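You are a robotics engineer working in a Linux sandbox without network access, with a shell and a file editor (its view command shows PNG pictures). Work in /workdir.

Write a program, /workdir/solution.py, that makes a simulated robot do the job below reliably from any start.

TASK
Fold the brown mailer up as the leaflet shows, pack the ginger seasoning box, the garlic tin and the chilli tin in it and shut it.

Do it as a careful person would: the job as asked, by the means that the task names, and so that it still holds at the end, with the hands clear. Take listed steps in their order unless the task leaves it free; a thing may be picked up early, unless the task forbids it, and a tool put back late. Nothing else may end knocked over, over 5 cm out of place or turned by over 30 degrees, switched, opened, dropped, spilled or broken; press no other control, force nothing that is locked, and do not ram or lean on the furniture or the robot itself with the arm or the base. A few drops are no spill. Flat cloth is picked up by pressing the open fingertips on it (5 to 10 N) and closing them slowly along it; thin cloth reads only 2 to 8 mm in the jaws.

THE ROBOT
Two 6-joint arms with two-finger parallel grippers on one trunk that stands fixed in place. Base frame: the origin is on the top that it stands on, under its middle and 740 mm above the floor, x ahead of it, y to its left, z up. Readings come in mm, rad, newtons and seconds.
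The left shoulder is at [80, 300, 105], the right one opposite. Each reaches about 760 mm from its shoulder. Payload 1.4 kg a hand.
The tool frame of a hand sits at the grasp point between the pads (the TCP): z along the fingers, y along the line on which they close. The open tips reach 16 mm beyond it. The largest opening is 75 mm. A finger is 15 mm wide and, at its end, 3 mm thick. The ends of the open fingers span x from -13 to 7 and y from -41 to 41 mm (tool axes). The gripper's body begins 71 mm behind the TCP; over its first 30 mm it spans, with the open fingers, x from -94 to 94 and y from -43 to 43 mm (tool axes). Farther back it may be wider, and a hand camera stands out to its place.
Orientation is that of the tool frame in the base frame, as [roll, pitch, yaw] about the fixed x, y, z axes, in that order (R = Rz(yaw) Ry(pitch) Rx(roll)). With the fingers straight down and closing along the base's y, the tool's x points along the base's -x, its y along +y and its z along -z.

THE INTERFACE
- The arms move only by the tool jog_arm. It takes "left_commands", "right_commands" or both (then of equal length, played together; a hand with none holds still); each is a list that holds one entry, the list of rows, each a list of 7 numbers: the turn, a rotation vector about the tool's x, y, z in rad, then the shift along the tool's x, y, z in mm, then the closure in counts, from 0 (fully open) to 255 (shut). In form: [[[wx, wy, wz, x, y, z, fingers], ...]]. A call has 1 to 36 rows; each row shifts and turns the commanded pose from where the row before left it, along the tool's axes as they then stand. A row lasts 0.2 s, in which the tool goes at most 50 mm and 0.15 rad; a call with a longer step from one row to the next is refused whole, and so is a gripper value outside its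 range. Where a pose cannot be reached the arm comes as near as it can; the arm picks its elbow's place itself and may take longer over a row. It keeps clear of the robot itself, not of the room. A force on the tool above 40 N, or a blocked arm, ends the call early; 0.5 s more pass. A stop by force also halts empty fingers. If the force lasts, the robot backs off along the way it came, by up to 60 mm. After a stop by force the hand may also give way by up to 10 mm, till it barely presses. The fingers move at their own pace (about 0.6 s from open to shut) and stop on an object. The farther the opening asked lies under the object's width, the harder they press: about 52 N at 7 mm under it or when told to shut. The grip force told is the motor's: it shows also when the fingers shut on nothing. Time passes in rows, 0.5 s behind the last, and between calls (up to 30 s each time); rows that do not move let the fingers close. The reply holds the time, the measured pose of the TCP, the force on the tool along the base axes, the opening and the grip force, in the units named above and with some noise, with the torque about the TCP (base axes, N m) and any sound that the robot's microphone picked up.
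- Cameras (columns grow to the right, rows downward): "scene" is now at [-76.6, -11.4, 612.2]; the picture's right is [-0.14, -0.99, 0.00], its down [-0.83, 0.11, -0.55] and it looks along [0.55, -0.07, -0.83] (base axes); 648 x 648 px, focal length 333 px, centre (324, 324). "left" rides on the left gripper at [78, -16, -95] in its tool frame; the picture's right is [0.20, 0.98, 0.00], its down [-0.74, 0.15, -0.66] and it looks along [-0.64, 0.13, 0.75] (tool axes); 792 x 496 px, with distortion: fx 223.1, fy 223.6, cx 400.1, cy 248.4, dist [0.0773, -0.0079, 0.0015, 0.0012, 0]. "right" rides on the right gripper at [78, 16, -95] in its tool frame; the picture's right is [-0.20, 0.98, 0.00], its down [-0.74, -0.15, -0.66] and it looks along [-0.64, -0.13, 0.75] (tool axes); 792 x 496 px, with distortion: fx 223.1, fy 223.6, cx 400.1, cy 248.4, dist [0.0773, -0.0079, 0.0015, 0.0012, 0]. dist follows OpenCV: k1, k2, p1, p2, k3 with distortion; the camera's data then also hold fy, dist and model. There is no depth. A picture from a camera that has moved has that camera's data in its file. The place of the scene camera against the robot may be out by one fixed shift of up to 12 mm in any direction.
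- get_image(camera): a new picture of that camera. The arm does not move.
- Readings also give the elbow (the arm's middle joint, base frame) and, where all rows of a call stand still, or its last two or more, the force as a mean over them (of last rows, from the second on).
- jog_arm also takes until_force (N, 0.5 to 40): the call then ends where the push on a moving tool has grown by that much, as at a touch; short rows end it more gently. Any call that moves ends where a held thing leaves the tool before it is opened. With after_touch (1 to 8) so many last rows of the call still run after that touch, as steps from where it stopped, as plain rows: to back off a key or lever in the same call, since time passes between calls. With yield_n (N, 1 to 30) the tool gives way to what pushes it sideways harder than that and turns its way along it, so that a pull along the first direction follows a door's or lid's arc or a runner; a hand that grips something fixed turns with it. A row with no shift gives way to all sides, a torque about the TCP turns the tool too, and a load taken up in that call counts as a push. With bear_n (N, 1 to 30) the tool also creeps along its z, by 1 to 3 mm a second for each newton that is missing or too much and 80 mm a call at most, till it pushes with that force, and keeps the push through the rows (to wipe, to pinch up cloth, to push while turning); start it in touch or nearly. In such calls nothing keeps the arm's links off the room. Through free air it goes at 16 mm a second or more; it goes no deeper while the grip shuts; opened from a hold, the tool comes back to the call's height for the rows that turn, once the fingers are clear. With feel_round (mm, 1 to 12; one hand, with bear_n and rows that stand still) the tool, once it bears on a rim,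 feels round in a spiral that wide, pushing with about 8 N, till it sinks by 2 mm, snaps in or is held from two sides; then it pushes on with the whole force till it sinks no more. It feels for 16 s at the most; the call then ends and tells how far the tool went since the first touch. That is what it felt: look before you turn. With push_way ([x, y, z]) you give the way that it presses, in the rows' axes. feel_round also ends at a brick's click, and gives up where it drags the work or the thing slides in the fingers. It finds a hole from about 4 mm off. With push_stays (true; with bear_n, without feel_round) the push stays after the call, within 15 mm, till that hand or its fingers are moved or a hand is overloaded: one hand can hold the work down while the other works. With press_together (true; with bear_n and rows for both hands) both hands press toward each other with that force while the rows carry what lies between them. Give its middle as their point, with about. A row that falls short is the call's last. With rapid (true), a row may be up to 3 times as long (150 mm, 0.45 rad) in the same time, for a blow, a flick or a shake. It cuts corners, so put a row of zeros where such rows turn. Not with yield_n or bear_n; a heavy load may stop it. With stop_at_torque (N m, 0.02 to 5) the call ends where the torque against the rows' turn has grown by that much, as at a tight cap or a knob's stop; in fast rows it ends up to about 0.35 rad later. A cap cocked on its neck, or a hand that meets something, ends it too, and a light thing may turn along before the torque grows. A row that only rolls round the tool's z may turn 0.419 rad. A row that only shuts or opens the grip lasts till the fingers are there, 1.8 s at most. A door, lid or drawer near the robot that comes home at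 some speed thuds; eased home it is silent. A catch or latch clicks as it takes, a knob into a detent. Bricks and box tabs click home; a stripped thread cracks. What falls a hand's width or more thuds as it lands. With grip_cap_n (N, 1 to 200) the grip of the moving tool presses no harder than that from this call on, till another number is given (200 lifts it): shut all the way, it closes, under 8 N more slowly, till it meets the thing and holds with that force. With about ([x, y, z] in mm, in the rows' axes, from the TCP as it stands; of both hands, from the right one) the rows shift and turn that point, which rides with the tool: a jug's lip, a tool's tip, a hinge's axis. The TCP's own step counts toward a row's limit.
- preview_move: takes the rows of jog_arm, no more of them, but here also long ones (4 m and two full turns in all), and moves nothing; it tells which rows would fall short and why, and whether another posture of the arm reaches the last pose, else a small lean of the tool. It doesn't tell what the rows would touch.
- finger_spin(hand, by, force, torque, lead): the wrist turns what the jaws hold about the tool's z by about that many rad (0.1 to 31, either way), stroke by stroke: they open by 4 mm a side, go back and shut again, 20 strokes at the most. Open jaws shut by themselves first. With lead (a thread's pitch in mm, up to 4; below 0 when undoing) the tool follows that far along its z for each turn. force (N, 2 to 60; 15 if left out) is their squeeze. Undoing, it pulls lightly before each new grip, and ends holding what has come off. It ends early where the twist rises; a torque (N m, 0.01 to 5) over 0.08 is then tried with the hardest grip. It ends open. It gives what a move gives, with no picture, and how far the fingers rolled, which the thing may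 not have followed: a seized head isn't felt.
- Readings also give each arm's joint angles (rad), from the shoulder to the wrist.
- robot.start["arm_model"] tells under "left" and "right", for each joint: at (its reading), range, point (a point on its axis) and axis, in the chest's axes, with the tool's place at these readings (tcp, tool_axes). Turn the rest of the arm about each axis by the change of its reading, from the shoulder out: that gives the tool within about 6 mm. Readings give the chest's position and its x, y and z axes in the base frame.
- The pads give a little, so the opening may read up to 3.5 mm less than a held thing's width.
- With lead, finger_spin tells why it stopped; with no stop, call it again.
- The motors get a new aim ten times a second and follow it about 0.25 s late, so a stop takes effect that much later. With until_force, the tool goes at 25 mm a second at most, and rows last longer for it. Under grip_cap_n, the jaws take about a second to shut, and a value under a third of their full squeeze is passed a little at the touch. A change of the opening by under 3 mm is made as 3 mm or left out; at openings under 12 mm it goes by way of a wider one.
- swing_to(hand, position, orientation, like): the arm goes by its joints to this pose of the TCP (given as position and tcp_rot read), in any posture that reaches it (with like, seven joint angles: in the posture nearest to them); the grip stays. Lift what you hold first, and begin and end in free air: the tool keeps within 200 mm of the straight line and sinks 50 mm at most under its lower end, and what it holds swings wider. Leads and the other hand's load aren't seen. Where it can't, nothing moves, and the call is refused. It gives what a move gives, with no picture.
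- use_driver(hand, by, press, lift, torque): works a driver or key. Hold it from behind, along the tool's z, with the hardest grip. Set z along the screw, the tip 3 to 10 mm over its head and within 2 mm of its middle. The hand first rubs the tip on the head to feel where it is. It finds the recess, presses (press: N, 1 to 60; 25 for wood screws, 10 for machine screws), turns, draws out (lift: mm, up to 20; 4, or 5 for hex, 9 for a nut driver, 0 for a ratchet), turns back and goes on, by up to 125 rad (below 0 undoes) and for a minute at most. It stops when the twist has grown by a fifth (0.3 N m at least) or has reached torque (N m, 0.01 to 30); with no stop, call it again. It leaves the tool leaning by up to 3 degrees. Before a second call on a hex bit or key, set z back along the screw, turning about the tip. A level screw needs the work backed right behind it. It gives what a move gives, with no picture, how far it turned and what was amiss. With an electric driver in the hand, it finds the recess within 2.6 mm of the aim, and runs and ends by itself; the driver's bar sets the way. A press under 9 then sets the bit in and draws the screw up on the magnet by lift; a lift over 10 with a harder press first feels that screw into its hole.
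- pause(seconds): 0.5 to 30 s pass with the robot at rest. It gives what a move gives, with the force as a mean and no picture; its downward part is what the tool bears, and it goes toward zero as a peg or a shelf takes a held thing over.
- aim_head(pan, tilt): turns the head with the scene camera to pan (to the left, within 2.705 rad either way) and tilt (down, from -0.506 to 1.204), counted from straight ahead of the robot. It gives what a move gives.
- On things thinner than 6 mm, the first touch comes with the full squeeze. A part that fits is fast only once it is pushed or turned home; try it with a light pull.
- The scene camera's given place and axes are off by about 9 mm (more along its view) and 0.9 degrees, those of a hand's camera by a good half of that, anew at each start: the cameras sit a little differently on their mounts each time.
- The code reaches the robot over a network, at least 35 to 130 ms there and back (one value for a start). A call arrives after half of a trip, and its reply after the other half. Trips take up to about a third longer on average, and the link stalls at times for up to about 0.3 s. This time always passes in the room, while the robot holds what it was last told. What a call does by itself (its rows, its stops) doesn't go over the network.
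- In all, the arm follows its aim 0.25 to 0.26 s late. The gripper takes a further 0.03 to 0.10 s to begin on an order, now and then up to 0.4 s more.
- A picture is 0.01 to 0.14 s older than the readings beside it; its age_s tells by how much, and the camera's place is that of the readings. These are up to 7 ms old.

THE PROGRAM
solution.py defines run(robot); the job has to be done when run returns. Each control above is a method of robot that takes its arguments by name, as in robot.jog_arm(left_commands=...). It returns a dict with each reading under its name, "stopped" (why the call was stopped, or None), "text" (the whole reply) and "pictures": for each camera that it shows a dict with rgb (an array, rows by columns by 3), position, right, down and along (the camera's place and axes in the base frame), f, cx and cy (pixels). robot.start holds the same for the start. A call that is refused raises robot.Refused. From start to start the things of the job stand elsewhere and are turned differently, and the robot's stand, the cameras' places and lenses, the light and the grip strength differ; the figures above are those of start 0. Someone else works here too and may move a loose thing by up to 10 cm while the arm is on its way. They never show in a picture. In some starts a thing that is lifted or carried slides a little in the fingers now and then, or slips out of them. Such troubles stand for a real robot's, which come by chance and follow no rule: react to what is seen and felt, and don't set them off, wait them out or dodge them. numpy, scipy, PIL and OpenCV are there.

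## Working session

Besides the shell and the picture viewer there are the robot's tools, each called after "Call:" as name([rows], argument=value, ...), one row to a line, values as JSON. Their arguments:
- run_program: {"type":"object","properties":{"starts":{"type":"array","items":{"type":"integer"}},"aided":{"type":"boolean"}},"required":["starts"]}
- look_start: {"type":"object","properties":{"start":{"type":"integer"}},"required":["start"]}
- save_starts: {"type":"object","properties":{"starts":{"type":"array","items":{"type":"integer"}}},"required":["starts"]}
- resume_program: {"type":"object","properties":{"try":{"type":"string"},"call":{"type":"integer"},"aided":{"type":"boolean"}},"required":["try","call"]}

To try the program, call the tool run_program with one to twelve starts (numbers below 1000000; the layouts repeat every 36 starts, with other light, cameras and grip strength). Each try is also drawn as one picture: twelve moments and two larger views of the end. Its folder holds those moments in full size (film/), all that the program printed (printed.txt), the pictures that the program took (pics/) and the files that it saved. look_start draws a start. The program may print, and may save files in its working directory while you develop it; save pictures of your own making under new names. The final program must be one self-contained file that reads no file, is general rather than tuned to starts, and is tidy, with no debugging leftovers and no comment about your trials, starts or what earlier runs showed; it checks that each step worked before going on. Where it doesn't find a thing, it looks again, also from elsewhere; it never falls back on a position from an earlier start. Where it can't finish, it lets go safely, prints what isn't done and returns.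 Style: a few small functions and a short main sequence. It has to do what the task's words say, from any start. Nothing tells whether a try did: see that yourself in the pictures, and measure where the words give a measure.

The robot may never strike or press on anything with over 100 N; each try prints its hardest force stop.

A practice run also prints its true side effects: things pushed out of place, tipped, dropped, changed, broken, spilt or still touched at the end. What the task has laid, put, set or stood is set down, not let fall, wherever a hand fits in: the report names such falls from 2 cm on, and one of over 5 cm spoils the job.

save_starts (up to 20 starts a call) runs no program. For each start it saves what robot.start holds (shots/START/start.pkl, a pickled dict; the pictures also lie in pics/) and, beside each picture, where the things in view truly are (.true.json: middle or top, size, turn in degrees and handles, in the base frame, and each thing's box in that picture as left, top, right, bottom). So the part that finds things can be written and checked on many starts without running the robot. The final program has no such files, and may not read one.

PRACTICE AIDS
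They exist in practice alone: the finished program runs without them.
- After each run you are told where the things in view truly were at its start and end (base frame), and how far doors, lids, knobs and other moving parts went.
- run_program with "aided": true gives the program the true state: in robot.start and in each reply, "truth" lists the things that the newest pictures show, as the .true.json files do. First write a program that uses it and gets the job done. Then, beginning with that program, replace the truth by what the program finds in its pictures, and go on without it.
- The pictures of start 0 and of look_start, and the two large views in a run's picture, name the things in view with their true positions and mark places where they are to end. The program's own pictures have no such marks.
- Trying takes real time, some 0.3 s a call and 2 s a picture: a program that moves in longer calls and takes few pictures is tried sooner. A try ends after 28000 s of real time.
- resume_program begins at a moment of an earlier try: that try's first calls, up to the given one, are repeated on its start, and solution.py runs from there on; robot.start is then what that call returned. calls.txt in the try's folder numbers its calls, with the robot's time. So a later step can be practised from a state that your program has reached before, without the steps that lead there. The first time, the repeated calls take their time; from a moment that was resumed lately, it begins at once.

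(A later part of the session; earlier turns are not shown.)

Call:
run_program(starts=[175,176,177,178,179,180,181,182,183,184,185,186])

```text
start 175: the program ran to its end; ended at 1015 s after 611 calls; force stops 2, the hardest at 40 N; side effects: none; picture: runs/057_start175/film.png
truly, at the start (base frame, mm): brown mailer middle [238.0, 214.0, 2.0], turned 86.0 degrees; ginger seasoning box middle [166.0, 572.0, 17.0], turned 116.0 degrees; brown mailer inside top [234.0, 215.0, 3.0], turned 86.0 degrees; garlic tin middle [85.0, 533.0, 17.0], turned 116.0 degrees; chilli tin middle [4.0, 493.0, 17.0], turned 116.0 degrees; brown mailer right front ear middle [333.0, 328.0, 2.0], turned to -0.0 degrees (shut 90.0, open 0.0); brown mailer front wall middle [326.0, 208.0, 2.0], turned to -0.0 degrees (shut 90.0, open 0.0); brown mailer right outer wall middle [247.0, 344.0, 2.0], turned to -0.0 degrees (shut 90.0, open 0.0); brown mailer right wall top middle [250.0, 379.0, 2.0], turned to 0.0 degrees (shut 90.0, open 0.0); brown mailer right inner wall middle [252.0, 413.0, 2.0], turned to 0.0 degrees (shut 90.0, open 0.0); brown mailer left front ear middle [317.0, 89.0, 2.0], turned to -0.0 degrees (shut 90.0, open 0.0); brown mailer back wall middle [150.0, 220.0, 2.0], turned to -0.0 degrees (shut 90.0, open 0.0); brown mailer left outer wall middle [230.0, 85.0, 2.0], turned to -0.0 degrees (shut 90.0, open 0.0); brown mailer left wall top middle [227.0, 50.0, 2.0], turned to 0.0 degrees (shut 90.0, open 0.0); brown mailer left back ear middle [144.0, 101.0, 2.0], turned to 0.0 degrees (shut 90.0, open 0.0); brown mailer left inner wall middle [225.0, 16.0, 2.0], turned to 0.0 degrees (shut 90.0, open 0.0)
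truly, at the end (base frame, mm): brown mailer left wall top middle [251.0, 125.0, 65.0], turned to 88.8 degrees (shut 90.0, open 0.0); brown mailer right wall top middle [250.0, -65.0, 65.0], turned to 89.4 degrees (shut 90.0, open 0.0); brown mailer left outer wall middle [251.0, 128.0, 33.0], turned to 89.6 degrees (shut 90.0, open 0.0); brown mailer left inner wall middle [251.0, 121.0, 34.0], turned to 90.6 degrees (shut 90.0, open 0.0); brown mailer left lid wing middle [252.0, 116.0, 39.0], turned to 92.7 degrees (shut 90.0, open 0.0); brown mailer right outer wall middle [250.0, -69.0, 33.0], turned to 89.6 degrees (shut 90.0, open 0.0); brown mailer right inner wall middle [250.0, -62.0, 34.0], turned to 89.9 degrees (shut 90.0, open 0.0); brown mailer right lid wing middle [251.0, -56.0, 39.0], turned to 93.3 degrees (shut 90.0, open 0.0); brown mailer lid middle [251.0, 30.0, 62.0], turned to 91.2 degrees (shut 90.0, open 0.0); brown mailer tuck flap middle [197.0, 30.0, 32.0], turned to 88.4 degrees (shut 90.0, open 0.0); brown mailer front wall middle [194.0, 30.0, 33.0], turned to 89.2 degrees (shut 90.0, open 0.0); brown mailer back wall middle [306.0, 29.0, 33.0], turned to 91.2 degrees (shut 90.0, open 0.0); white prep board middle [85.0, 533.0, 4.0], turned 116.0 degrees
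truly, parts that move: brown mailer right front ear turns from 90 (shut) to 0 (open) degrees: -0 at the start, -0 to 156.5 on the way, 89.5 at the end; brown mailer front wall turns from 90 (shut) to 0 (open) degrees: -0 at the start, -0 to 121 on the way, 89.2 at the end; brown mailer right outer wall turns from 90 (shut) to 0 (open) degrees: -0 at the start, -0 to 90.4 on the way, 89.6 at the end; brown mailer right wall top turns from 90 (shut) to 0 (open) degrees: 0 at the start, -0.2 to 99.2 on the way, 89.4 at the end; brown mailer right inner wall turns from 90 (shut) to 0 (open) degrees: 0 at the start, -0.1 to 108.8 on the way, 89.9 at the end; brown mailer left front ear turns from 90 (shut) to 0 (open) degrees: -0 at the start, -0 to 142.9 on the way, 89.5 at the end; brown mailer back wall turns from 90 (shut) to 0 (open) degrees: -0 at the start, -0.1 to 150.2 on the way, 91.2 at the end; brown mailer left outer wall turns from 90 (shut) to 0 (open) degrees: -0 at the start, -0 to 90.4 on the way, 89.6 at the end
The mailer is folded, packed and shut.

start 176: the program ran to its end; ended at 955 s after 602 calls; force stops 0; side effects: none; picture: runs/057_start176/film.png
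truly, at the start (base frame, mm): brown mailer middle [206.0, -220.0, 2.0], turned 91.0 degrees; ginger seasoning box middle [222.0, 102.0, 17.0], turned -21.0 degrees; brown mailer inside top [202.0, -220.0, 3.0], turned 91.0 degrees; garlic tin middle [254.0, 186.0, 17.0], turned -21.0 degrees; chilli tin middle [286.0, 270.0, 17.0], turned -21.0 degrees; brown mailer left front ear middle [295.0, -339.0, 2.0], turned to -0.0 degrees (shut 90.0, open 0.0); brown mailer front wall middle [294.0, -219.0, 2.0], turned to 0.0 degrees (shut 90.0, open 0.0); white prep board middle [254.0, 186.0, 4.0], turned -21.0 degrees; brown mailer left outer wall middle [208.0, -350.0, 2.0], turned to -0.0 degrees (shut 90.0, open 0.0); brown mailer left wall top middle [208.0, -385.0, 2.0], turned to 0.0 degrees (shut 90.0, open 0.0); brown mailer right front ear middle [292.0, -99.0, 2.0], turned to -0.0 degrees (shut 90.0, open 0.0); brown mailer left inner wall middle [209.0, -419.0, 2.0], turned to 0.0 degrees (shut 90.0, open 0.0); brown mailer right outer wall middle [205.0, -90.0, 2.0], turned to -0.0 degrees (shut 90.0, open 0.0); brown mailer back wall middle [118.0, -221.0, 2.0], turned to -0.0 degrees (shut 90.0, open 0.0); brown mailer right wall top middle [205.0, -55.0, 2.0], turned to 0.0 degrees (shut 90.0, open 0.0); brown mailer right inner wall middle [204.0, -21.0, 2.0], turned to 0.0 degrees (shut 90.0, open 0.0)
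truly, at the end (base frame, mm): brown mailer right wall top middle [263.0, -170.0, 65.0], turned to 83.0 degrees (shut 90.0, open 0.0); brown mailer right outer wall middle [263.0, -174.0, 33.0], turned to 89.6 degrees (shut 90.0, open 0.0); brown mailer right lid wing middle [264.0, -161.0, 39.0], turned to 92.7 degrees (shut 90.0, open 0.0); brown mailer right inner wall middle [263.0, -166.0, 34.0], turned to 96.3 degrees (shut 90.0, open 0.0); brown mailer lid middle [264.0, -75.0, 62.0], turned to 91.2 degrees (shut 90.0, open 0.0); brown mailer front wall middle [206.0, -75.0, 33.0], turned to 89.2 degrees (shut 90.0, open 0.0); brown mailer tuck flap middle [209.0, -75.0, 32.0], turned to 88.4 degrees (shut 90.0, open 0.0); brown mailer back wall middle [319.0, -75.0, 33.0], turned to 91.1 degrees (shut 90.0, open 0.0); brown mailer left wall top middle [264.0, 20.0, 65.0], turned to 88.0 degrees (shut 90.0, open 0.0); brown mailer left lid wing middle [265.0, 12.0, 39.0], turned to 90.6 degrees (shut 90.0, open 0.0); brown mailer left inner wall middle [264.0, 16.0, 34.0], turned to 91.3 degrees (shut 90.0, open 0.0); brown mailer left outer wall middle [264.0, 24.0, 33.0], turned to 89.6 degrees (shut 90.0, open 0.0); white prep board middle [263.0, 207.0, 4.0], turned -16.0 degrees
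truly, parts that move: brown mailer left front ear turns from 90 (shut) to 0 (open) degrees: -0 at the start, -0 to 149.2 on the way, 89.5 at the end; brown mailer front wall turns from 90 (shut) to 0 (open) degrees: 0 at the start, 0 to 106.7 on the way, 89.2 at the end; brown mailer left outer wall turns from 90 (shut) to 0 (open) degrees: -0 at the start, -0 to 90.5 on the way, 89.6 at the end; brown mailer left wall top turns from 90 (shut) to 0 (open) degrees: 0 at the start, -0.1 to 96.8 on the way, 88 at the end; brown mailer right front ear turns from 90 (shut) to 0 (open) degrees: -0 at the start, -0 to 155 on the way, 89.5 at the end; brown mailer left inner wall turns from 90 (shut) to 0 (open) degrees: 0 at the start, -0.1 to 111 on the way, 91.3 at the end; brown mailer right outer wall turns from 90 (shut) to 0 (open) degrees: -0 at the start, -0 to 90.4 on the way, 89.6 at the end; brown mailer back wall turns from 90 (shut) to 0 (open) degrees: -0 at the start, -0.1 to 149.3 on the way, 91.1 at the end
The mailer is folded, packed and shut.

start 177: the program ran to its end; ended at 1134 s after 696 calls; force stops 0; side effects: none; picture: runs/057_start177/film.png
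truly, at the start (base frame, mm): brown mailer middle [225.0, 160.0, 2.0], turned 56.0 degrees; ginger seasoning box middle [228.0, 547.0, 17.0], turned 103.0 degrees; brown mailer inside top [222.0, 162.0, 3.0], turned 56.0 degrees; garlic tin middle [140.0, 526.0, 17.0], turned 103.0 degrees; chilli tin middle [52.0, 506.0, 17.0], turned 103.0 degrees; brown mailer right inner wall middle [338.0, 324.0, 2.0], turned to 0.0 degrees (shut 90.0, open 0.0); brown mailer right wall top middle [318.0, 296.0, 2.0], turned to 0.0 degrees (shut 90.0, open 0.0); brown mailer right front ear middle [364.0, 210.0, 2.0], turned to -0.0 degrees (shut 90.0, open 0.0); brown mailer right outer wall middle [299.0, 267.0, 2.0], turned to -0.0 degrees (shut 90.0, open 0.0); brown mailer right back ear middle [221.0, 308.0, 2.0], turned to 0.0 degrees (shut 90.0, open 0.0); brown mailer front wall middle [298.0, 111.0, 2.0], turned to 0.0 degrees (shut 90.0, open 0.0); brown mailer back wall middle [152.0, 210.0, 2.0], turned to -0.0 degrees (shut 90.0, open 0.0); brown mailer right lid wing middle [143.0, 350.0, 2.0], turned to 0.0 degrees (shut 90.0, open 0.0); brown mailer lid middle [81.0, 258.0, 2.0], turned to -0.0 degrees (shut 90.0, open 0.0); brown mailer left front ear middle [229.0, 12.0, 2.0], turned to -0.0 degrees (shut 90.0, open 0.0); white prep board middle [140.0, 526.0, 4.0], turned 103.0 degrees
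truly, at the end (base frame, mm): brown mailer left wall top middle [265.0, 132.0, 65.0], turned to 87.8 degrees (shut 90.0, open 0.0); brown mailer right wall top middle [265.0, -59.0, 65.0], turned to 88.5 degrees (shut 90.0, open 0.0); brown mailer left outer wall middle [265.0, 135.0, 33.0], turned to 89.6 degrees (shut 90.0, open 0.0); brown mailer left inner wall middle [265.0, 128.0, 34.0], turned to 91.5 degrees (shut 90.0, open 0.0); brown mailer left lid wing middle [266.0, 122.0, 39.0], turned to 92.4 degrees (shut 90.0, open 0.0); brown mailer right outer wall middle [265.0, -62.0, 33.0], turned to 89.6 degrees (shut 90.0, open 0.0); brown mailer right inner wall middle [265.0, -55.0, 34.0], turned to 90.9 degrees (shut 90.0, open 0.0); brown mailer right lid wing middle [265.0, -50.0, 39.0], turned to 92.3 degrees (shut 90.0, open 0.0); brown mailer lid middle [265.0, 36.0, 62.0], turned to 91.2 degrees (shut 90.0, open 0.0); white prep board middle [140.0, 527.0, 4.0], turned 103.0 degrees; brown mailer front wall middle [208.0, 36.0, 33.0], turned to 89.2 degrees (shut 90.0, open 0.0); brown mailer tuck flap middle [211.0, 36.0, 32.0], turned to 88.4 degrees (shut 90.0, open 0.0); brown mailer back wall middle [321.0, 36.0, 33.0], turned to 91.2 degrees (shut 90.0, open 0.0)
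truly, parts that move: brown mailer right inner wall turns from 90 (shut) to 0 (open) degrees: 0 at the start, -0.1 to 111.8 on the way, 90.9 at the end; brown mailer right wall top turns from 90 (shut) to 0 (open) degrees: 0 at the start, -0.1 to 99.4 on the way, 88.5 at the end; brown mailer right front ear turns from 90 (shut) to 0 (open) degrees: -0 at the start, -0 to 154 on the way, 89.5 at the end; brown mailer right outer wall turns from 90 (shut) to 0 (open) degrees: -0 at the start, -0 to 90.4 on the way, 89.6 at the end; brown mailer right back ear turns from 90 (shut) to 0 (open) degrees: 0 at the start, -15.3 to 140.5 on the way, 89.5 at the end; brown mailer front wall turns from 90 (shut) to 0 (open) degrees: 0 at the start, 0 to 105.7 on the way, 89.2 at the end; brown mailer back wall turns from 90 (shut) to 0 (open) degrees: -0 at the start, -0.9 to 149.6 on the way, 91.2 at the end; brown mailer right lid wing turns from 90 (shut) to 0 (open) degrees: 0 at the start, 0 to 162 on the way, 92.3 at the end
Trouble at roll_side left - the left side wall does not stay
Trouble at pack ginger - the ginger is not in the hand
The mailer is folded, packed and shut.

start 178: the program ran to its end; ended at 923 s after 590 calls; force stops 2, the hardest at 40 N; side effects: none; picture: runs/057_start178/film.png
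truly, at the start (base frame, mm): brown mailer middle [225.0, 177.0, 2.0], turned 88.0 degrees; ginger seasoning box middle [220.0, 508.0, 17.0], turned 23.0 degrees; brown mailer inside top [221.0, 177.0, 3.0], turned 88.0 degrees; garlic tin middle [185.0, 591.0, 17.0], turned 23.0 degrees; chilli tin middle [151.0, 674.0, 17.0], turned 23.0 degrees; brown mailer right front ear middle [316.0, 293.0, 2.0], turned to -0.0 degrees (shut 90.0, open 0.0); brown mailer front wall middle [312.0, 173.0, 2.0], turned to 0.0 degrees (shut 90.0, open 0.0); brown mailer right outer wall middle [230.0, 307.0, 2.0], turned to -0.0 degrees (shut 90.0, open 0.0); brown mailer right wall top middle [231.0, 342.0, 2.0], turned to 0.0 degrees (shut 90.0, open 0.0); brown mailer right inner wall middle [233.0, 376.0, 2.0], turned to 0.0 degrees (shut 90.0, open 0.0); brown mailer right back ear middle [143.0, 300.0, 2.0], turned to 0.0 degrees (shut 90.0, open 0.0); brown mailer left front ear middle [306.0, 53.0, 2.0], turned to -0.0 degrees (shut 90.0, open 0.0); brown mailer back wall middle [137.0, 180.0, 2.0], turned to -0.0 degrees (shut 90.0, open 0.0); brown mailer left outer wall middle [219.0, 47.0, 2.0], turned to -0.0 degrees (shut 90.0, open 0.0); brown mailer left inner wall middle [217.0, -22.0, 2.0], turned to 0.0 degrees (shut 90.0, open 0.0); brown mailer left wall top middle [218.0, 12.0, 2.0], turned to 0.0 degrees (shut 90.0, open 0.0)
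truly, at the end (base frame, mm): brown mailer left wall top middle [261.0, 127.0, 65.0], turned to 89.9 degrees (shut 90.0, open 0.0); brown mailer left outer wall middle [261.0, 131.0, 33.0], turned to 89.6 degrees (shut 90.0, open 0.0); brown mailer right wall top middle [265.0, -63.0, 65.0], turned to 88.9 degrees (shut 90.0, open 0.0); brown mailer left inner wall middle [261.0, 124.0, 34.0], turned to 89.5 degrees (shut 90.0, open 0.0); brown mailer left lid wing middle [262.0, 118.0, 39.0], turned to 92.6 degrees (shut 90.0, open 0.0); brown mailer right outer wall middle [265.0, -66.0, 33.0], turned to 89.6 degrees (shut 90.0, open 0.0); brown mailer right inner wall middle [264.0, -59.0, 34.0], turned to 90.4 degrees (shut 90.0, open 0.0); brown mailer right lid wing middle [265.0, -54.0, 39.0], turned to 92.0 degrees (shut 90.0, open 0.0); brown mailer lid middle [263.0, 32.0, 62.0], turned to 91.2 degrees (shut 90.0, open 0.0); brown mailer front wall middle [206.0, 31.0, 33.0], turned to 89.2 degrees (shut 90.0, open 0.0); brown mailer tuck flap middle [209.0, 31.0, 32.0], turned to 88.4 degrees (shut 90.0, open 0.0); brown mailer back wall middle [319.0, 33.0, 33.0], turned to 91.2 degrees (shut 90.0, open 0.0); white prep board middle [185.0, 592.0, 4.0], turned 22.0 degrees; mailer leaflet middle [-200.0, 271.0, 133.0], turned 101.0 degrees
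truly, parts that move: brown mailer right front ear turns from 90 (shut) to 0 (open) degrees: -0 at the start, -0 to 150.4 on the way, 89.5 at the end; brown mailer front wall turns from 90 (shut) to 0 (open) degrees: 0 at the start, 0 to 106.8 on the way, 89.2 at the end; brown mailer right outer wall turns from 90 (shut) to 0 (open) degrees: -0 at the start, -0 to 90.4 on the way, 89.6 at the end; brown mailer right wall top turns from 90 (shut) to 0 (open) degrees: 0 at the start, -0.2 to 98.8 on the way, 88.9 at the end; brown mailer right inner wall turns from 90 (shut) to 0 (open) degrees: 0 at the start, -0.1 to 110.5 on the way, 90.4 at the end; brown mailer right back ear turns from 90 (shut) to 0 (open) degrees: 0 at the start, -14.1 to 139.1 on the way, 89.5 at the end; brown mailer left front ear turns from 90 (shut) to 0 (open) degrees: -0 at the start, -0 to 157.1 on the way, 89.5 at the end; brown mailer back wall turns from 90 (shut) to 0 (open) degrees: -0 at the start, -0.1 to 149.1 on the way, 91.2 at the end
The mailer is folded, packed and shut.

start 179: the program ran to its end; ended at 919 s after 563 calls; force stops 0; side effects: none; picture: runs/057_start179/film.png
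truly, at the start (base frame, mm): brown mailer middle [224.0, 165.0, 2.0], turned 71.0 degrees; ginger seasoning box middle [278.0, 504.0, 17.0], turned 82.0 degrees; brown mailer inside top [220.0, 167.0, 3.0], turned 71.0 degrees; garlic tin middle [189.0, 517.0, 17.0], turned 82.0 degrees; chilli tin middle [100.0, 530.0, 17.0], turned 82.0 degrees; brown mailer right front ear middle [345.0, 250.0, 2.0], turned to -0.0 degrees (shut 90.0, open 0.0); brown mailer right wall top middle [278.0, 321.0, 2.0], turned to 0.0 degrees (shut 90.0, open 0.0); brown mailer right inner wall middle [290.0, 353.0, 2.0], turned to 0.0 degrees (shut 90.0, open 0.0); brown mailer right outer wall middle [267.0, 288.0, 2.0], turned to -0.0 degrees (shut 90.0, open 0.0); brown mailer front wall middle [306.0, 136.0, 2.0], turned to 0.0 degrees (shut 90.0, open 0.0); brown mailer right back ear middle [182.0, 307.0, 2.0], turned to 0.0 degrees (shut 90.0, open 0.0); brown mailer back wall middle [140.0, 195.0, 2.0], turned to -0.0 degrees (shut 90.0, open 0.0); brown mailer left front ear middle [266.0, 23.0, 2.0], turned to -0.0 degrees (shut 90.0, open 0.0); white prep board middle [189.0, 517.0, 4.0], turned 82.0 degrees; brown mailer left outer wall middle [181.0, 43.0, 2.0], turned to -0.0 degrees (shut 90.0, open 0.0); brown mailer lid middle [59.0, 223.0, 2.0], turned to -0.0 degrees (shut 90.0, open 0.0)
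truly, at the end (base frame, mm): brown mailer left wall top middle [268.0, 128.0, 65.0], turned to 89.2 degrees (shut 90.0, open 0.0); brown mailer right wall top middle [266.0, -62.0, 65.0], turned to 90.4 degrees (shut 90.0, open 0.0); brown mailer left outer wall middle [268.0, 131.0, 33.0], turned to 89.6 degrees (shut 90.0, open 0.0); brown mailer left inner wall middle [268.0, 124.0, 34.0], turned to 90.2 degrees (shut 90.0, open 0.0); brown mailer left lid wing middle [268.0, 118.0, 39.0], turned to 94.1 degrees (shut 90.0, open 0.0); brown mailer right outer wall middle [266.0, -66.0, 33.0], turned to 89.6 degrees (shut 90.0, open 0.0); brown mailer right inner wall middle [266.0, -59.0, 34.0], turned to 89.0 degrees (shut 90.0, open 0.0); brown mailer right lid wing middle [267.0, -52.0, 39.0], turned to 94.8 degrees (shut 90.0, open 0.0); white prep board middle [190.0, 517.0, 4.0], turned 82.0 degrees; brown mailer lid middle [267.0, 33.0, 62.0], turned to 91.2 degrees (shut 90.0, open 0.0); brown mailer front wall middle [210.0, 33.0, 33.0], turned to 89.2 degrees (shut 90.0, open 0.0); brown mailer tuck flap middle [213.0, 33.0, 32.0], turned to 88.4 degrees (shut 90.0, open 0.0); brown mailer back wall middle [323.0, 32.0, 33.0], turned to 91.2 degrees (shut 90.0, open 0.0); mailer leaflet middle [-197.0, 208.0, 133.0], turned 83.0 degrees
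truly, parts that move: brown mailer right front ear turns from 90 (shut) to 0 (open) degrees: -0 at the start, -0 to 155 on the way, 89.5 at the end; brown mailer right wall top turns from 90 (shut) to 0 (open) degrees: 0 at the start, -0.1 to 99.1 on the way, 90.4 at the end; brown mailer right inner wall turns from 90 (shut) to 0 (open) degrees: 0 at the start, -0.1 to 101.2 on the way, 89 at the end; brown mailer right outer wall turns from 90 (shut) to 0 (open) degrees: -0 at the start, -0 to 90.4 on the way, 89.6 at the end; brown mailer front wall turns from 90 (shut) to 0 (open) degrees: 0 at the start, 0 to 106.3 on the way, 89.2 at the end; brown mailer right back ear turns from 90 (shut) to 0 (open) degrees: 0 at the start, -16.9 to 140.4 on the way, 89.5 at the end; brown mailer back wall turns from 90 (shut) to 0 (open) degrees: -0 at the start, -0.1 to 150.4 on the way, 91.2 at the end; brown mailer left front ear turns from 90 (shut) to 0 (open) degrees: -0 at the start, -0 to 155.9 on the way, 89.5 at the end
The mailer is folded, packed and shut.

start 180: the program ran to its end; ended at 957 s after 629 calls; force stops 0; side effects: none; picture: runs/057_start180/film.png
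truly, at the start (base frame, mm): brown mailer middle [301.0, -265.0, 2.0], turned 104.0 degrees; ginger seasoning box middle [303.0, 116.0, 17.0], turned 104.0 degrees; brown mailer inside top [298.0, -266.0, 3.0], turned 104.0 degrees; garlic tin middle [216.0, 94.0, 17.0], turned 104.0 degrees; chilli tin middle [128.0, 72.0, 17.0], turned 104.0 degrees; brown mailer front wall middle [387.0, -243.0, 2.0], turned to 0.0 degrees (shut 90.0, open 0.0); brown mailer left front ear middle [415.0, -360.0, 2.0], turned to -0.0 degrees (shut 90.0, open 0.0); brown mailer left outer wall middle [333.0, -391.0, 2.0], turned to -0.0 degrees (shut 90.0, open 0.0); brown mailer left wall top middle [342.0, -425.0, 2.0], turned to 0.0 degrees (shut 90.0, open 0.0); brown mailer left inner wall middle [350.0, -458.0, 2.0], turned to 0.0 degrees (shut 90.0, open 0.0); brown mailer right front ear middle [356.0, -127.0, 2.0], turned to -0.0 degrees (shut 90.0, open 0.0); brown mailer back wall middle [216.0, -286.0, 2.0], turned to -0.0 degrees (shut 90.0, open 0.0); brown mailer left back ear middle [247.0, -402.0, 2.0], turned to 0.0 degrees (shut 90.0, open 0.0); brown mailer right outer wall middle [270.0, -139.0, 2.0], turned to -0.0 degrees (shut 90.0, open 0.0); brown mailer right wall top middle [261.0, -105.0, 2.0], turned to 0.0 degrees (shut 90.0, open 0.0); brown mailer right back ear middle [188.0, -169.0, 2.0], turned to 0.0 degrees (shut 90.0, open 0.0)
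truly, at the end (base frame, mm): brown mailer middle [272.0, -113.0, 2.0], turned -91.0 degrees; brown mailer right wall top middle [271.0, -208.0, 65.0], turned to 90.4 degrees (shut 90.0, open 0.0); brown mailer right lid wing middle [272.0, -199.0, 39.0], turned to 93.3 degrees (shut 90.0, open 0.0); brown mailer right outer wall middle [271.0, -212.0, 33.0], turned to 89.6 degrees (shut 90.0, open 0.0); brown mailer right inner wall middle [271.0, -204.0, 34.0], turned to 88.9 degrees (shut 90.0, open 0.0); brown mailer lid middle [273.0, -113.0, 62.0], turned to 91.2 degrees (shut 90.0, open 0.0); brown mailer front wall middle [215.0, -112.0, 33.0], turned to 89.2 degrees (shut 90.0, open 0.0); brown mailer tuck flap middle [218.0, -112.0, 32.0], turned to 88.4 degrees (shut 90.0, open 0.0); brown mailer back wall middle [328.0, -114.0, 33.0], turned to 91.1 degrees (shut 90.0, open 0.0); brown mailer left wall top middle [274.0, -18.0, 65.0], turned to 88.3 degrees (shut 90.0, open 0.0); brown mailer left lid wing middle [274.0, -27.0, 39.0], turned to 92.4 degrees (shut 90.0, open 0.0); brown mailer left inner wall middle [274.0, -22.0, 34.0], turned to 91.0 degrees (shut 90.0, open 0.0); brown mailer left outer wall middle [274.0, -14.0, 33.0], turned to 89.6 degrees (shut 90.0, open 0.0); white prep board middle [225.0, 108.0, 4.0], turned 104.0 degrees; mailer leaflet middle [-146.0, -283.0, 133.0], turned 97.0 degrees
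truly, parts that move: brown mailer front wall turns from 90 (shut) to 0 (open) degrees: 0 at the start, 0 to 120.3 on the way, 89.2 at the end; brown mailer left front ear turns from 90 (shut) to 0 (open) degrees: -0 at the start, -0 to 152.3 on the way, 89.5 at the end; brown mailer left outer wall turns from 90 (shut) to 0 (open) degrees: -0 at the start, -0 to 90.4 on the way, 89.6 at the end; brown mailer left wall top turns from 90 (shut) to 0 (open) degrees: 0 at the start, -0.1 to 98.7 on the way, 88.3 at the end; brown mailer left inner wall turns from 90 (shut) to 0 (open) degrees: 0 at the start, 0 to 107.8 on the way, 91 at the end; brown mailer right front ear turns from 90 (shut) to 0 (open) degrees: -0 at the start, -0 to 157.9 on the way, 89.5 at the end; brown mailer back wall turns from 90 (shut) to 0 (open) degrees: -0 at the start, -0.1 to 151.8 on the way, 91.1 at the end; brown mailer left back ear turns from 90 (shut) to 0 (open) degrees: 0 at the start, -41.2 to 142.6 on the way, 89.5 at the end
Trouble at pack garlic - the garlic is not in the hand
The mailer is folded, packed and shut.

start 181: the program ran to its end; ended at 971 s after 598 calls; force stops 0; side effects: none; picture: runs/057_start181/film.png
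truly, at the start (base frame, mm): brown mailer middle [233.0, -219.0, 2.0], turned 104.0 degrees; ginger seasoning box middle [293.0, 94.0, 17.0], turned 3.0 degrees; brown mailer inside top [229.0, -220.0, 3.0], turned 104.0 degrees; garlic tin middle [288.0, 184.0, 17.0], turned 3.0 degrees; chilli tin middle [283.0, 274.0, 17.0], turned 3.0 degrees; brown mailer left front ear middle [347.0, -314.0, 2.0], turned to -0.0 degrees (shut 90.0, open 0.0); brown mailer front wall middle [318.0, -197.0, 2.0], turned to 0.0 degrees (shut 90.0, open 0.0); brown mailer left outer wall middle [265.0, -345.0, 2.0], turned to -0.0 degrees (shut 90.0, open 0.0); brown mailer left wall top middle [274.0, -379.0, 2.0], turned to 0.0 degrees (shut 90.0, open 0.0); white prep board middle [288.0, 184.0, 4.0], turned 3.0 degrees; brown mailer left inner wall middle [282.0, -412.0, 2.0], turned to 0.0 degrees (shut 90.0, open 0.0); brown mailer left back ear middle [179.0, -356.0, 2.0], turned to 0.0 degrees (shut 90.0, open 0.0); brown mailer right front ear middle [287.0, -81.0, 2.0], turned to -0.0 degrees (shut 90.0, open 0.0); brown mailer back wall middle [148.0, -241.0, 2.0], turned to -0.0 degrees (shut 90.0, open 0.0); brown mailer right outer wall middle [201.0, -93.0, 2.0], turned to -0.0 degrees (shut 90.0, open 0.0); brown mailer right wall top middle [192.0, -59.0, 2.0], turned to 0.0 degrees (shut 90.0, open 0.0)
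truly, at the end (base frame, mm): brown mailer right wall top middle [267.0, -163.0, 65.0], turned to 90.3 degrees (shut 90.0, open 0.0); brown mailer right outer wall middle [267.0, -166.0, 33.0], turned to 89.6 degrees (shut 90.0, open 0.0); brown mailer right lid wing middle [267.0, -153.0, 39.0], turned to 92.9 degrees (shut 90.0, open 0.0); brown mailer right inner wall middle [267.0, -159.0, 34.0], turned to 89.1 degrees (shut 90.0, open 0.0); brown mailer lid middle [266.0, -68.0, 63.0], turned to 90.8 degrees (shut 90.0, open 0.0); brown mailer tuck flap middle [212.0, -68.0, 33.0], turned to 88.8 degrees (shut 90.0, open 0.0); brown mailer front wall middle [209.0, -68.0, 33.0], turned to 89.2 degrees (shut 90.0, open 0.0); brown mailer back wall middle [322.0, -67.0, 33.0], turned to 91.1 degrees (shut 90.0, open 0.0); brown mailer left wall top middle [265.0, 28.0, 65.0], turned to 88.6 degrees (shut 90.0, open 0.0); brown mailer left lid wing middle [266.0, 19.0, 39.0], turned to 92.0 degrees (shut 90.0, open 0.0); brown mailer left inner wall middle [265.0, 24.0, 34.0], turned to 90.7 degrees (shut 90.0, open 0.0); white prep board middle [293.0, 210.0, 4.0], turned 5.0 degrees; brown mailer left outer wall middle [265.0, 31.0, 33.0], turned to 89.6 degrees (shut 90.0, open 0.0); mailer leaflet middle [-186.0, -255.0, 133.0], turned 91.0 degrees
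truly, parts that move: brown mailer left front ear turns from 90 (shut) to 0 (open) degrees: -0 at the start, -0 to 153.9 on the way, 89.5 at the end; brown mailer front wall turns from 90 (shut) to 0 (open) degrees: 0 at the start, 0 to 120.9 on the way, 89.2 at the end; brown mailer left outer wall turns from 90 (shut) to 0 (open) degrees: -0 at the start, -0 to 90.4 on the way, 89.6 at the end; brown mailer left wall top turns from 90 (shut) to 0 (open) degrees: 0 at the start, -0.1 to 98 on the way, 88.6 at the end; brown mailer left inner wall turns from 90 (shut) to 0 (open) degrees: 0 at the start, -0.1 to 110.1 on the way, 90.7 at the end; brown mailer left back ear turns from 90 (shut) to 0 (open) degrees: 0 at the start, -34 to 139.7 on the way, 89.5 at the end; brown mailer right front ear turns from 90 (shut) to 0 (open) degrees: -0 at the start, -0 to 156.5 on the way, 89.5 at the end; brown mailer back wall turns from 90 (shut) to 0 (open) degrees: -0 at the start, -0.1 to 149.8 on the way, 91.1 at the end
The mailer is folded, packed and shut.

start 182: the program ran to its end; ended at 922 s after 574 calls; force stops 0; side effects: none; picture: runs/057_start182/film.png
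truly, at the start (base frame, mm): brown mailer middle [262.0, 179.0, 2.0], turned 67.0 degrees; ginger seasoning box middle [297.0, 602.0, 17.0], turned 100.0 degrees; brown mailer inside top [258.0, 181.0, 3.0], turned 67.0 degrees; garlic tin middle [208.0, 587.0, 17.0], turned 100.0 degrees; chilli tin middle [120.0, 571.0, 17.0], turned 100.0 degrees; brown mailer right front ear middle [389.0, 256.0, 2.0], turned to -0.0 degrees (shut 90.0, open 0.0); brown mailer right wall top middle [327.0, 331.0, 2.0], turned to 0.0 degrees (shut 90.0, open 0.0); brown mailer right outer wall middle [313.0, 299.0, 2.0], turned to -0.0 degrees (shut 90.0, open 0.0); brown mailer right inner wall middle [340.0, 362.0, 2.0], turned to 0.0 degrees (shut 90.0, open 0.0); brown mailer front wall middle [343.0, 145.0, 2.0], turned to 0.0 degrees (shut 90.0, open 0.0); brown mailer right back ear middle [229.0, 324.0, 2.0], turned to 0.0 degrees (shut 90.0, open 0.0); brown mailer back wall middle [181.0, 214.0, 2.0], turned to -0.0 degrees (shut 90.0, open 0.0); brown mailer right lid wing middle [144.0, 349.0, 2.0], turned to 0.0 degrees (shut 90.0, open 0.0); brown mailer left front ear middle [295.0, 35.0, 2.0], turned to -0.0 degrees (shut 90.0, open 0.0); brown mailer lid middle [101.0, 248.0, 2.0], turned to -0.0 degrees (shut 90.0, open 0.0); brown mailer left outer wall middle [211.0, 60.0, 2.0], turned to -0.0 degrees (shut 90.0, open 0.0)
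truly, at the end (base frame, mm): brown mailer left wall top middle [263.0, 122.0, 65.0], turned to 87.7 degrees (shut 90.0, open 0.0); brown mailer right wall top middle [265.0, -69.0, 65.0], turned to 90.7 degrees (shut 90.0, open 0.0); brown mailer left outer wall middle [263.0, 125.0, 33.0], turned to 89.6 degrees (shut 90.0, open 0.0); brown mailer left inner wall middle [263.0, 118.0, 34.0], turned to 91.6 degrees (shut 90.0, open 0.0); brown mailer right outer wall middle [265.0, -72.0, 33.0], turned to 89.6 degrees (shut 90.0, open 0.0); brown mailer left lid wing middle [264.0, 112.0, 39.0], turned to 94.1 degrees (shut 90.0, open 0.0); brown mailer right inner wall middle [265.0, -65.0, 33.0], turned to 88.6 degrees (shut 90.0, open 0.0); brown mailer right lid wing middle [266.0, -59.0, 39.0], turned to 92.4 degrees (shut 90.0, open 0.0); brown mailer lid middle [265.0, 27.0, 62.0], turned to 91.2 degrees (shut 90.0, open 0.0); brown mailer front wall middle [207.0, 26.0, 33.0], turned to 89.2 degrees (shut 90.0, open 0.0); brown mailer tuck flap middle [210.0, 26.0, 32.0], turned to 88.4 degrees (shut 90.0, open 0.0); brown mailer back wall middle [320.0, 27.0, 33.0], turned to 91.2 degrees (shut 90.0, open 0.0); white prep board middle [208.0, 587.0, 4.0], turned 100.0 degrees; mailer leaflet middle [-188.0, 208.0, 133.0], turned 95.0 degrees
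truly, parts that move: brown mailer right front ear turns from 90 (shut) to 0 (open) degrees: -0 at the start, -0 to 150.1 on the way, 89.5 at the end; brown mailer right wall top turns from 90 (shut) to 0 (open) degrees: 0 at the start, -0.1 to 98.2 on the way, 90.7 at the end; brown mailer right outer wall turns from 90 (shut) to 0 (open) degrees: -0 at the start, -0 to 90.3 on the way, 89.6 at the end; brown mailer right inner wall turns from 90 (shut) to 0 (open) degrees: 0 at the start, -0.1 to 99.5 on the way, 88.6 at the end; brown mailer front wall turns from 90 (shut) to 0 (open) degrees: 0 at the start, 0 to 107.1 on the way, 89.2 at the end; brown mailer right back ear turns from 90 (shut) to 0 (open) degrees: 0 at the start, -11.5 to 138.5 on the way, 89.5 at the end; brown mailer back wall turns from 90 (shut) to 0 (open) degrees: -0 at the start, -0.2 to 147.2 on the way, 91.2 at the end; brown mailer right lid wing turns from 90 (shut) to 0 (open) degrees: 0 at the start, 0 to 157.4 on the way, 92.4 at the end
The mailer is folded, packed and shut.

start 183: the program ran to its end; ended at 932 s after 611 calls; force stops 3, the hardest at 40 N; side effects: none; picture: runs/057_start183/film.png
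truly, at the start (base frame, mm): brown mailer middle [241.0, 168.0, 2.0], turned 107.0 degrees; ginger seasoning box middle [1.0, 601.0, 17.0], turned -100.0 degrees; brown mailer inside top [237.0, 167.0, 3.0], turned 107.0 degrees; garlic tin middle [89.0, 585.0, 17.0], turned -100.0 degrees; chilli tin middle [178.0, 569.0, 17.0], turned -100.0 degrees; brown mailer right front ear middle [290.0, 308.0, 2.0], turned to -0.0 degrees (shut 90.0, open 0.0); brown mailer front wall middle [325.0, 193.0, 2.0], turned to 0.0 degrees (shut 90.0, open 0.0); brown mailer right outer wall middle [204.0, 293.0, 2.0], turned to -0.0 degrees (shut 90.0, open 0.0); brown mailer right wall top middle [194.0, 326.0, 2.0], turned to 0.0 degrees (shut 90.0, open 0.0); brown mailer left front ear middle [359.0, 78.0, 2.0], turned to -0.0 degrees (shut 90.0, open 0.0); brown mailer right inner wall middle [184.0, 359.0, 2.0], turned to 0.0 degrees (shut 90.0, open 0.0); brown mailer right back ear middle [124.0, 258.0, 2.0], turned to 0.0 degrees (shut 90.0, open 0.0); brown mailer left outer wall middle [278.0, 43.0, 2.0], turned to -0.0 degrees (shut 90.0, open 0.0); brown mailer back wall middle [157.0, 143.0, 2.0], turned to -0.0 degrees (shut 90.0, open 0.0); brown mailer left inner wall middle [298.0, -23.0, 2.0], turned to 0.0 degrees (shut 90.0, open 0.0); brown mailer left wall top middle [288.0, 10.0, 2.0], turned to 0.0 degrees (shut 90.0, open 0.0)
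truly, at the end (base frame, mm): brown mailer middle [265.0, 29.0, 2.0], turned -89.0 degrees; brown mailer left wall top middle [264.0, 124.0, 65.0], turned to 89.2 degrees (shut 90.0, open 0.0); brown mailer right wall top middle [267.0, -66.0, 65.0], turned to 90.2 degrees (shut 90.0, open 0.0); brown mailer left outer wall middle [264.0, 127.0, 33.0], turned to 89.6 degrees (shut 90.0, open 0.0); brown mailer left inner wall middle [264.0, 120.0, 34.0], turned to 90.1 degrees (shut 90.0, open 0.0); brown mailer left lid wing middle [265.0, 115.0, 39.0], turned to 92.4 degrees (shut 90.0, open 0.0); brown mailer right outer wall middle [267.0, -70.0, 33.0], turned to 89.6 degrees (shut 90.0, open 0.0); brown mailer right inner wall middle [267.0, -62.0, 34.0], turned to 89.2 degrees (shut 90.0, open 0.0); brown mailer right lid wing middle [267.0, -56.0, 39.0], turned to 94.3 degrees (shut 90.0, open 0.0); brown mailer lid middle [266.0, 29.0, 62.0], turned to 91.2 degrees (shut 90.0, open 0.0); brown mailer front wall middle [208.0, 28.0, 33.0], turned to 89.2 degrees (shut 90.0, open 0.0); brown mailer tuck flap middle [211.0, 28.0, 32.0], turned to 88.4 degrees (shut 90.0, open 0.0); brown mailer back wall middle [321.0, 30.0, 33.0], turned to 91.2 degrees (shut 90.0, open 0.0); white prep board middle [89.0, 585.0, 4.0], turned -100.0 degrees
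truly, parts that move: brown mailer right front ear turns from 90 (shut) to 0 (open) degrees: -0 at the start, -0 to 151.1 on the way, 89.5 at the end; brown mailer front wall turns from 90 (shut) to 0 (open) degrees: 0 at the start, 0 to 122.8 on the way, 89.2 at the end; brown mailer right outer wall turns from 90 (shut) to 0 (open) degrees: -0 at the start, -0 to 90.4 on the way, 89.6 at the end; brown mailer right wall top turns from 90 (shut) to 0 (open) degrees: 0 at the start, -0.1 to 97.8 on the way, 90.2 at the end; brown mailer left front ear turns from 90 (shut) to 0 (open) degrees: -0 at the start, -0 to 156 on the way, 89.5 at the end; brown mailer right inner wall turns from 90 (shut) to 0 (open) degrees: 0 at the start, -0.1 to 103.3 on the way, 89.2 at the end; brown mailer right back ear turns from 90 (shut) to 0 (open) degrees: 0 at the start, -15.2 to 142.4 on the way, 89.5 at the end; brown mailer left outer wall turns from 90 (shut) to 0 (open) degrees: -0 at the start, -0 to 90.4 on the way, 89.6 at the end
Trouble at pack ginger - the ginger is not in the hand
The mailer is folded, packed and shut.

start 184: the program ran to its end; ended at 1357 s after 822 calls; force stops 7, the hardest at 59 N; side effects: none; picture: runs/057_start184/film.png
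truly, at the start (base frame, mm): brown mailer middle [224.0, 173.0, 2.0], turned 106.0 degrees; ginger seasoning box middle [285.0, 628.0, 17.0], turned 127.0 degrees; brown mailer inside top [220.0, 172.0, 3.0], turned 106.0 degrees; garlic tin middle [213.0, 575.0, 17.0], turned 127.0 degrees; chilli tin middle [140.0, 521.0, 17.0], turned 127.0 degrees; brown mailer right front ear middle [275.0, 312.0, 2.0], turned to -0.0 degrees (shut 90.0, open 0.0); brown mailer front wall middle [309.0, 197.0, 2.0], turned to 0.0 degrees (shut 90.0, open 0.0); brown mailer right outer wall middle [189.0, 299.0, 2.0], turned to -0.0 degrees (shut 90.0, open 0.0); brown mailer left front ear middle [340.0, 82.0, 2.0], turned to -0.0 degrees (shut 90.0, open 0.0); brown mailer right wall top middle [179.0, 332.0, 2.0], turned to 0.0 degrees (shut 90.0, open 0.0); brown mailer right inner wall middle [170.0, 365.0, 2.0], turned to 0.0 degrees (shut 90.0, open 0.0); brown mailer left outer wall middle [260.0, 48.0, 2.0], turned to -0.0 degrees (shut 90.0, open 0.0); brown mailer right back ear middle [108.0, 265.0, 2.0], turned to 0.0 degrees (shut 90.0, open 0.0); brown mailer back wall middle [139.0, 149.0, 2.0], turned to -0.0 degrees (shut 90.0, open 0.0); brown mailer left inner wall middle [278.0, -18.0, 2.0], turned to 0.0 degrees (shut 90.0, open 0.0); brown mailer left wall top middle [269.0, 15.0, 2.0], turned to 0.0 degrees (shut 90.0, open 0.0)
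truly, at the end (base frame, mm): brown mailer left wall top middle [259.0, 128.0, 65.0], turned to 84.4 degrees (shut 90.0, open 0.0); brown mailer right wall top middle [257.0, -62.0, 65.0], turned to 89.5 degrees (shut 90.0, open 0.0); brown mailer left outer wall middle [259.0, 132.0, 33.0], turned to 89.6 degrees (shut 90.0, open 0.0); brown mailer left inner wall middle [259.0, 125.0, 34.0], turned to 94.9 degrees (shut 90.0, open 0.0); brown mailer left lid wing middle [260.0, 119.0, 39.0], turned to 92.3 degrees (shut 90.0, open 0.0); brown mailer right outer wall middle [257.0, -65.0, 33.0], turned to 89.6 degrees (shut 90.0, open 0.0); brown mailer right inner wall middle [257.0, -58.0, 34.0], turned to 89.9 degrees (shut 90.0, open 0.0); brown mailer right lid wing middle [258.0, -53.0, 39.0], turned to 93.0 degrees (shut 90.0, open 0.0); brown mailer lid middle [258.0, 33.0, 62.0], turned to 91.2 degrees (shut 90.0, open 0.0); brown mailer front wall middle [201.0, 34.0, 33.0], turned to 89.2 degrees (shut 90.0, open 0.0); brown mailer tuck flap middle [204.0, 34.0, 32.0], turned to 88.4 degrees (shut 90.0, open 0.0); brown mailer back wall middle [314.0, 33.0, 33.0], turned to 91.1 degrees (shut 90.0, open 0.0); white prep board middle [213.0, 575.0, 4.0], turned 127.0 degrees; mailer leaflet middle [-197.0, 306.0, 133.0], turned 82.0 degrees
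truly, parts that move: brown mailer right front ear turns from 90 (shut) to 0 (open) degrees: -0 at the start, -0 to 158.6 on the way, 89.5 at the end; brown mailer front wall turns from 90 (shut) to 0 (open) degrees: 0 at the start, 0 to 106.4 on the way, 89.2 at the end; brown mailer right outer wall turns from 90 (shut) to 0 (open) degrees: -0 at the start, -0.6 to 90.4 on the way, 89.6 at the end; brown mailer left front ear turns from 90 (shut) to 0 (open) degrees: -0 at the start, -0 to 137 on the way, 89.5 at the end; brown mailer right wall top turns from 90 (shut) to 0 (open) degrees: 0 at the start, -0.1 to 99.4 on the way, 89.5 at the end; brown mailer right inner wall turns from 90 (shut) to 0 (open) degrees: 0 at the start, -0.1 to 105.5 on the way, 89.9 at the end; brown mailer left outer wall turns from 90 (shut) to 0 (open) degrees: -0 at the start, -0 to 90.4 on the way, 89.6 at the end; brown mailer right back ear turns from 90 (shut) to 0 (open) degrees: 0 at the start, -12.9 to 141.2 on the way, 89.5 at the end
Trouble at roll_side left - an arm has met something on its way
Trouble at roll_side left - the left side wall does not stay
The mailer is folded, packed and shut.

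start 185: the program ran to its end; ended at 935 s after 604 calls; force stops 3, the hardest at 40 N; side effects: none; picture: runs/057_start185/film.png
truly, at the start (base frame, mm): brown mailer middle [221.0, 176.0, 2.0], turned 84.0 degrees; ginger seasoning box middle [227.0, 582.0, 17.0], turned 109.0 degrees; brown mailer inside top [217.0, 177.0, 3.0], turned 84.0 degrees; garlic tin middle [142.0, 552.0, 17.0], turned 109.0 degrees; chilli tin middle [58.0, 522.0, 17.0], turned 109.0 degrees; brown mailer right front ear middle [321.0, 286.0, 2.0], turned to -0.0 degrees (shut 90.0, open 0.0); brown mailer front wall middle [308.0, 166.0, 2.0], turned to 0.0 degrees (shut 90.0, open 0.0); brown mailer right outer wall middle [236.0, 305.0, 2.0], turned to -0.0 degrees (shut 90.0, open 0.0); brown mailer right wall top middle [240.0, 340.0, 2.0], turned to 0.0 degrees (shut 90.0, open 0.0); brown mailer right inner wall middle [243.0, 374.0, 2.0], turned to 0.0 degrees (shut 90.0, open 0.0); brown mailer right back ear middle [149.0, 305.0, 2.0], turned to 0.0 degrees (shut 90.0, open 0.0); brown mailer left front ear middle [294.0, 47.0, 2.0], turned to -0.0 degrees (shut 90.0, open 0.0); brown mailer back wall middle [134.0, 186.0, 2.0], turned to -0.0 degrees (shut 90.0, open 0.0); brown mailer left outer wall middle [207.0, 47.0, 2.0], turned to -0.0 degrees (shut 90.0, open 0.0); brown mailer right lid wing middle [60.0, 305.0, 2.0], turned to 0.0 degrees (shut 90.0, open 0.0); brown mailer left inner wall middle [199.0, -22.0, 2.0], turned to 0.0 degrees (shut 90.0, open 0.0)
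truly, at the end (base frame, mm): brown mailer left wall top middle [265.0, 125.0, 65.0], turned to 89.0 degrees (shut 90.0, open 0.0); brown mailer right wall top middle [267.0, -65.0, 64.0], turned to 91.3 degrees (shut 90.0, open 0.0); brown mailer left outer wall middle [265.0, 128.0, 33.0], turned to 89.6 degrees (shut 90.0, open 0.0); brown mailer left inner wall middle [265.0, 121.0, 34.0], turned to 90.3 degrees (shut 90.0, open 0.0); brown mailer left lid wing middle [266.0, 116.0, 39.0], turned to 92.0 degrees (shut 90.0, open 0.0); brown mailer right outer wall middle [268.0, -69.0, 33.0], turned to 89.6 degrees (shut 90.0, open 0.0); brown mailer right inner wall middle [267.0, -62.0, 33.0], turned to 88.1 degrees (shut 90.0, open 0.0); brown mailer right lid wing middle [268.0, -56.0, 39.0], turned to 94.0 degrees (shut 90.0, open 0.0); brown mailer lid middle [267.0, 30.0, 62.0], turned to 91.2 degrees (shut 90.0, open 0.0); brown mailer front wall middle [209.0, 29.0, 33.0], turned to 89.2 degrees (shut 90.0, open 0.0); brown mailer tuck flap middle [212.0, 29.0, 32.0], turned to 88.4 degrees (shut 90.0, open 0.0); brown mailer back wall middle [322.0, 31.0, 33.0], turned to 91.2 degrees (shut 90.0, open 0.0); white prep board middle [142.0, 552.0, 4.0], turned 109.0 degrees; mailer leaflet middle [-193.0, 190.0, 133.0], turned 92.0 degrees
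truly, parts that move: brown mailer right front ear turns from 90 (shut) to 0 (open) degrees: -0 at the start, -0 to 153.1 on the way, 89.5 at the end; brown mailer front wall turns from 90 (shut) to 0 (open) degrees: 0 at the start, 0 to 116.3 on the way, 89.2 at the end; brown mailer right outer wall turns from 90 (shut) to 0 (open) degrees: -0 at the start, -0 to 90.4 on the way, 89.6 at the end; brown mailer right wall top turns from 90 (shut) to 0 (open) degrees: 0 at the start, -0.1 to 99.5 on the way, 91.3 at the end; brown mailer right inner wall turns from 90 (shut) to 0 (open) degrees: 0 at the start, -0.1 to 107.9 on the way, 88.1 at the end; brown mailer right back ear turns from 90 (shut) to 0 (open) degrees: 0 at the start, -13.1 to 144.2 on the way, 89.5 at the end; brown mailer left front ear turns from 90 (shut) to 0 (open) degrees: -0 at the start, -0 to 156.8 on the way, 89.5 at the end; brown mailer back wall turns from 90 (shut) to 0 (open) degrees: -0 at the start, -0.3 to 148.4 on the way, 91.2 at the end
Trouble at pack ginger - the ginger is not in the hand
The mailer is folded, packed and shut.

start 186: the program ran to its end; ended at 978 s after 622 calls; force stops 1, the hardest at 43 N; side effects: none; picture: runs/057_start186/film.png
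truly, at the start (base frame, mm): brown mailer middle [261.0, -268.0, 2.0], turned 123.0 degrees; ginger seasoning box middle [379.0, 46.0, 17.0], turned 93.0 degrees; brown mailer inside top [257.0, -270.0, 3.0], turned 123.0 degrees; garlic tin middle [289.0, 41.0, 17.0], turned 93.0 degrees; chilli tin middle [199.0, 35.0, 17.0], turned 93.0 degrees; brown mailer left front ear middle [399.0, -321.0, 2.0], turned to -0.0 degrees (shut 90.0, open 0.0); brown mailer front wall middle [334.0, -220.0, 2.0], turned to 0.0 degrees (shut 90.0, open 0.0); brown mailer left outer wall middle [332.0, -377.0, 2.0], turned to -0.0 degrees (shut 90.0, open 0.0); brown mailer left wall top middle [351.0, -406.0, 2.0], turned to 0.0 degrees (shut 90.0, open 0.0); brown mailer left inner wall middle [370.0, -435.0, 2.0], turned to 0.0 degrees (shut 90.0, open 0.0); brown mailer left back ear middle [254.0, -416.0, 2.0], turned to 0.0 degrees (shut 90.0, open 0.0); brown mailer back wall middle [187.0, -316.0, 2.0], turned to -0.0 degrees (shut 90.0, open 0.0); brown mailer right front ear middle [267.0, -120.0, 2.0], turned to -0.0 degrees (shut 90.0, open 0.0); brown mailer right outer wall middle [189.0, -159.0, 2.0], turned to -0.0 degrees (shut 90.0, open 0.0); brown mailer left lid wing middle [175.0, -456.0, 2.0], turned to 0.0 degrees (shut 90.0, open 0.0); white prep board middle [289.0, 41.0, 4.0], turned 93.0 degrees
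truly, at the end (base frame, mm): brown mailer middle [271.0, -142.0, 2.0], turned -90.0 degrees; brown mailer right wall top middle [271.0, -237.0, 65.0], turned to 89.0 degrees (shut 90.0, open 0.0); brown mailer right lid wing middle [272.0, -228.0, 39.0], turned to 92.9 degrees (shut 90.0, open 0.0); brown mailer right front ear middle [239.0, -237.0, 32.0], turned to 89.5 degrees (shut 90.0, open 0.0); brown mailer right outer wall middle [271.0, -241.0, 33.0], turned to 89.6 degrees (shut 90.0, open 0.0); brown mailer right inner wall middle [271.0, -234.0, 34.0], turned to 90.3 degrees (shut 90.0, open 0.0); brown mailer lid middle [272.0, -142.0, 62.0], turned to 91.2 degrees (shut 90.0, open 0.0); brown mailer front wall middle [214.0, -142.0, 33.0], turned to 89.2 degrees (shut 90.0, open 0.0); brown mailer tuck flap middle [217.0, -142.0, 32.0], turned to 88.4 degrees (shut 90.0, open 0.0); brown mailer back wall middle [327.0, -142.0, 33.0], turned to 91.1 degrees (shut 90.0, open 0.0); brown mailer left wall top middle [272.0, -47.0, 65.0], turned to 88.6 degrees (shut 90.0, open 0.0); brown mailer left lid wing middle [273.0, -57.0, 39.0], turned to 93.7 degrees (shut 90.0, open 0.0); brown mailer left inner wall middle [272.0, -51.0, 34.0], turned to 90.7 degrees (shut 90.0, open 0.0); brown mailer left outer wall middle [272.0, -44.0, 33.0], turned to 89.6 degrees (shut 90.0, open 0.0); white prep board middle [293.0, 66.0, 4.0], turned 99.0 degrees; mailer leaflet middle [-157.0, -281.0, 133.0], turned 101.0 degrees
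truly, parts that move: brown mailer left front ear turns from 90 (shut) to 0 (open) degrees: -0 at the start, -0 to 148.4 on the way, 89.5 at the end; brown mailer front wall turns from 90 (shut) to 0 (open) degrees: 0 at the start, 0 to 106.7 on the way, 89.2 at the end; brown mailer left outer wall turns from 90 (shut) to 0 (open) degrees: -0 at the start, -0 to 90.4 on the way, 89.6 at the end; brown mailer left wall top turns from 90 (shut) to 0 (open) degrees: 0 at the start, -0.1 to 98.7 on the way, 88.6 at the end; brown mailer left inner wall turns from 90 (shut) to 0 (open) degrees: 0 at the start, -0.1 to 109.7 on the way, 90.7 at the end; brown mailer left back ear turns from 90 (shut) to 0 (open) degrees: 0 at the start, -28 to 143.7 on the way, 89.5 at the end; brown mailer back wall turns from 90 (shut) to 0 (open) degrees: -0 at the start, -0.6 to 148.3 on the way, 91.1 at the end; brown mailer right front ear turns from 90 (shut) to 0 (open) degrees: -0 at the start, -0 to 157.2 on the way, 89.5 at the end
The mailer is folded, packed and shut.
```

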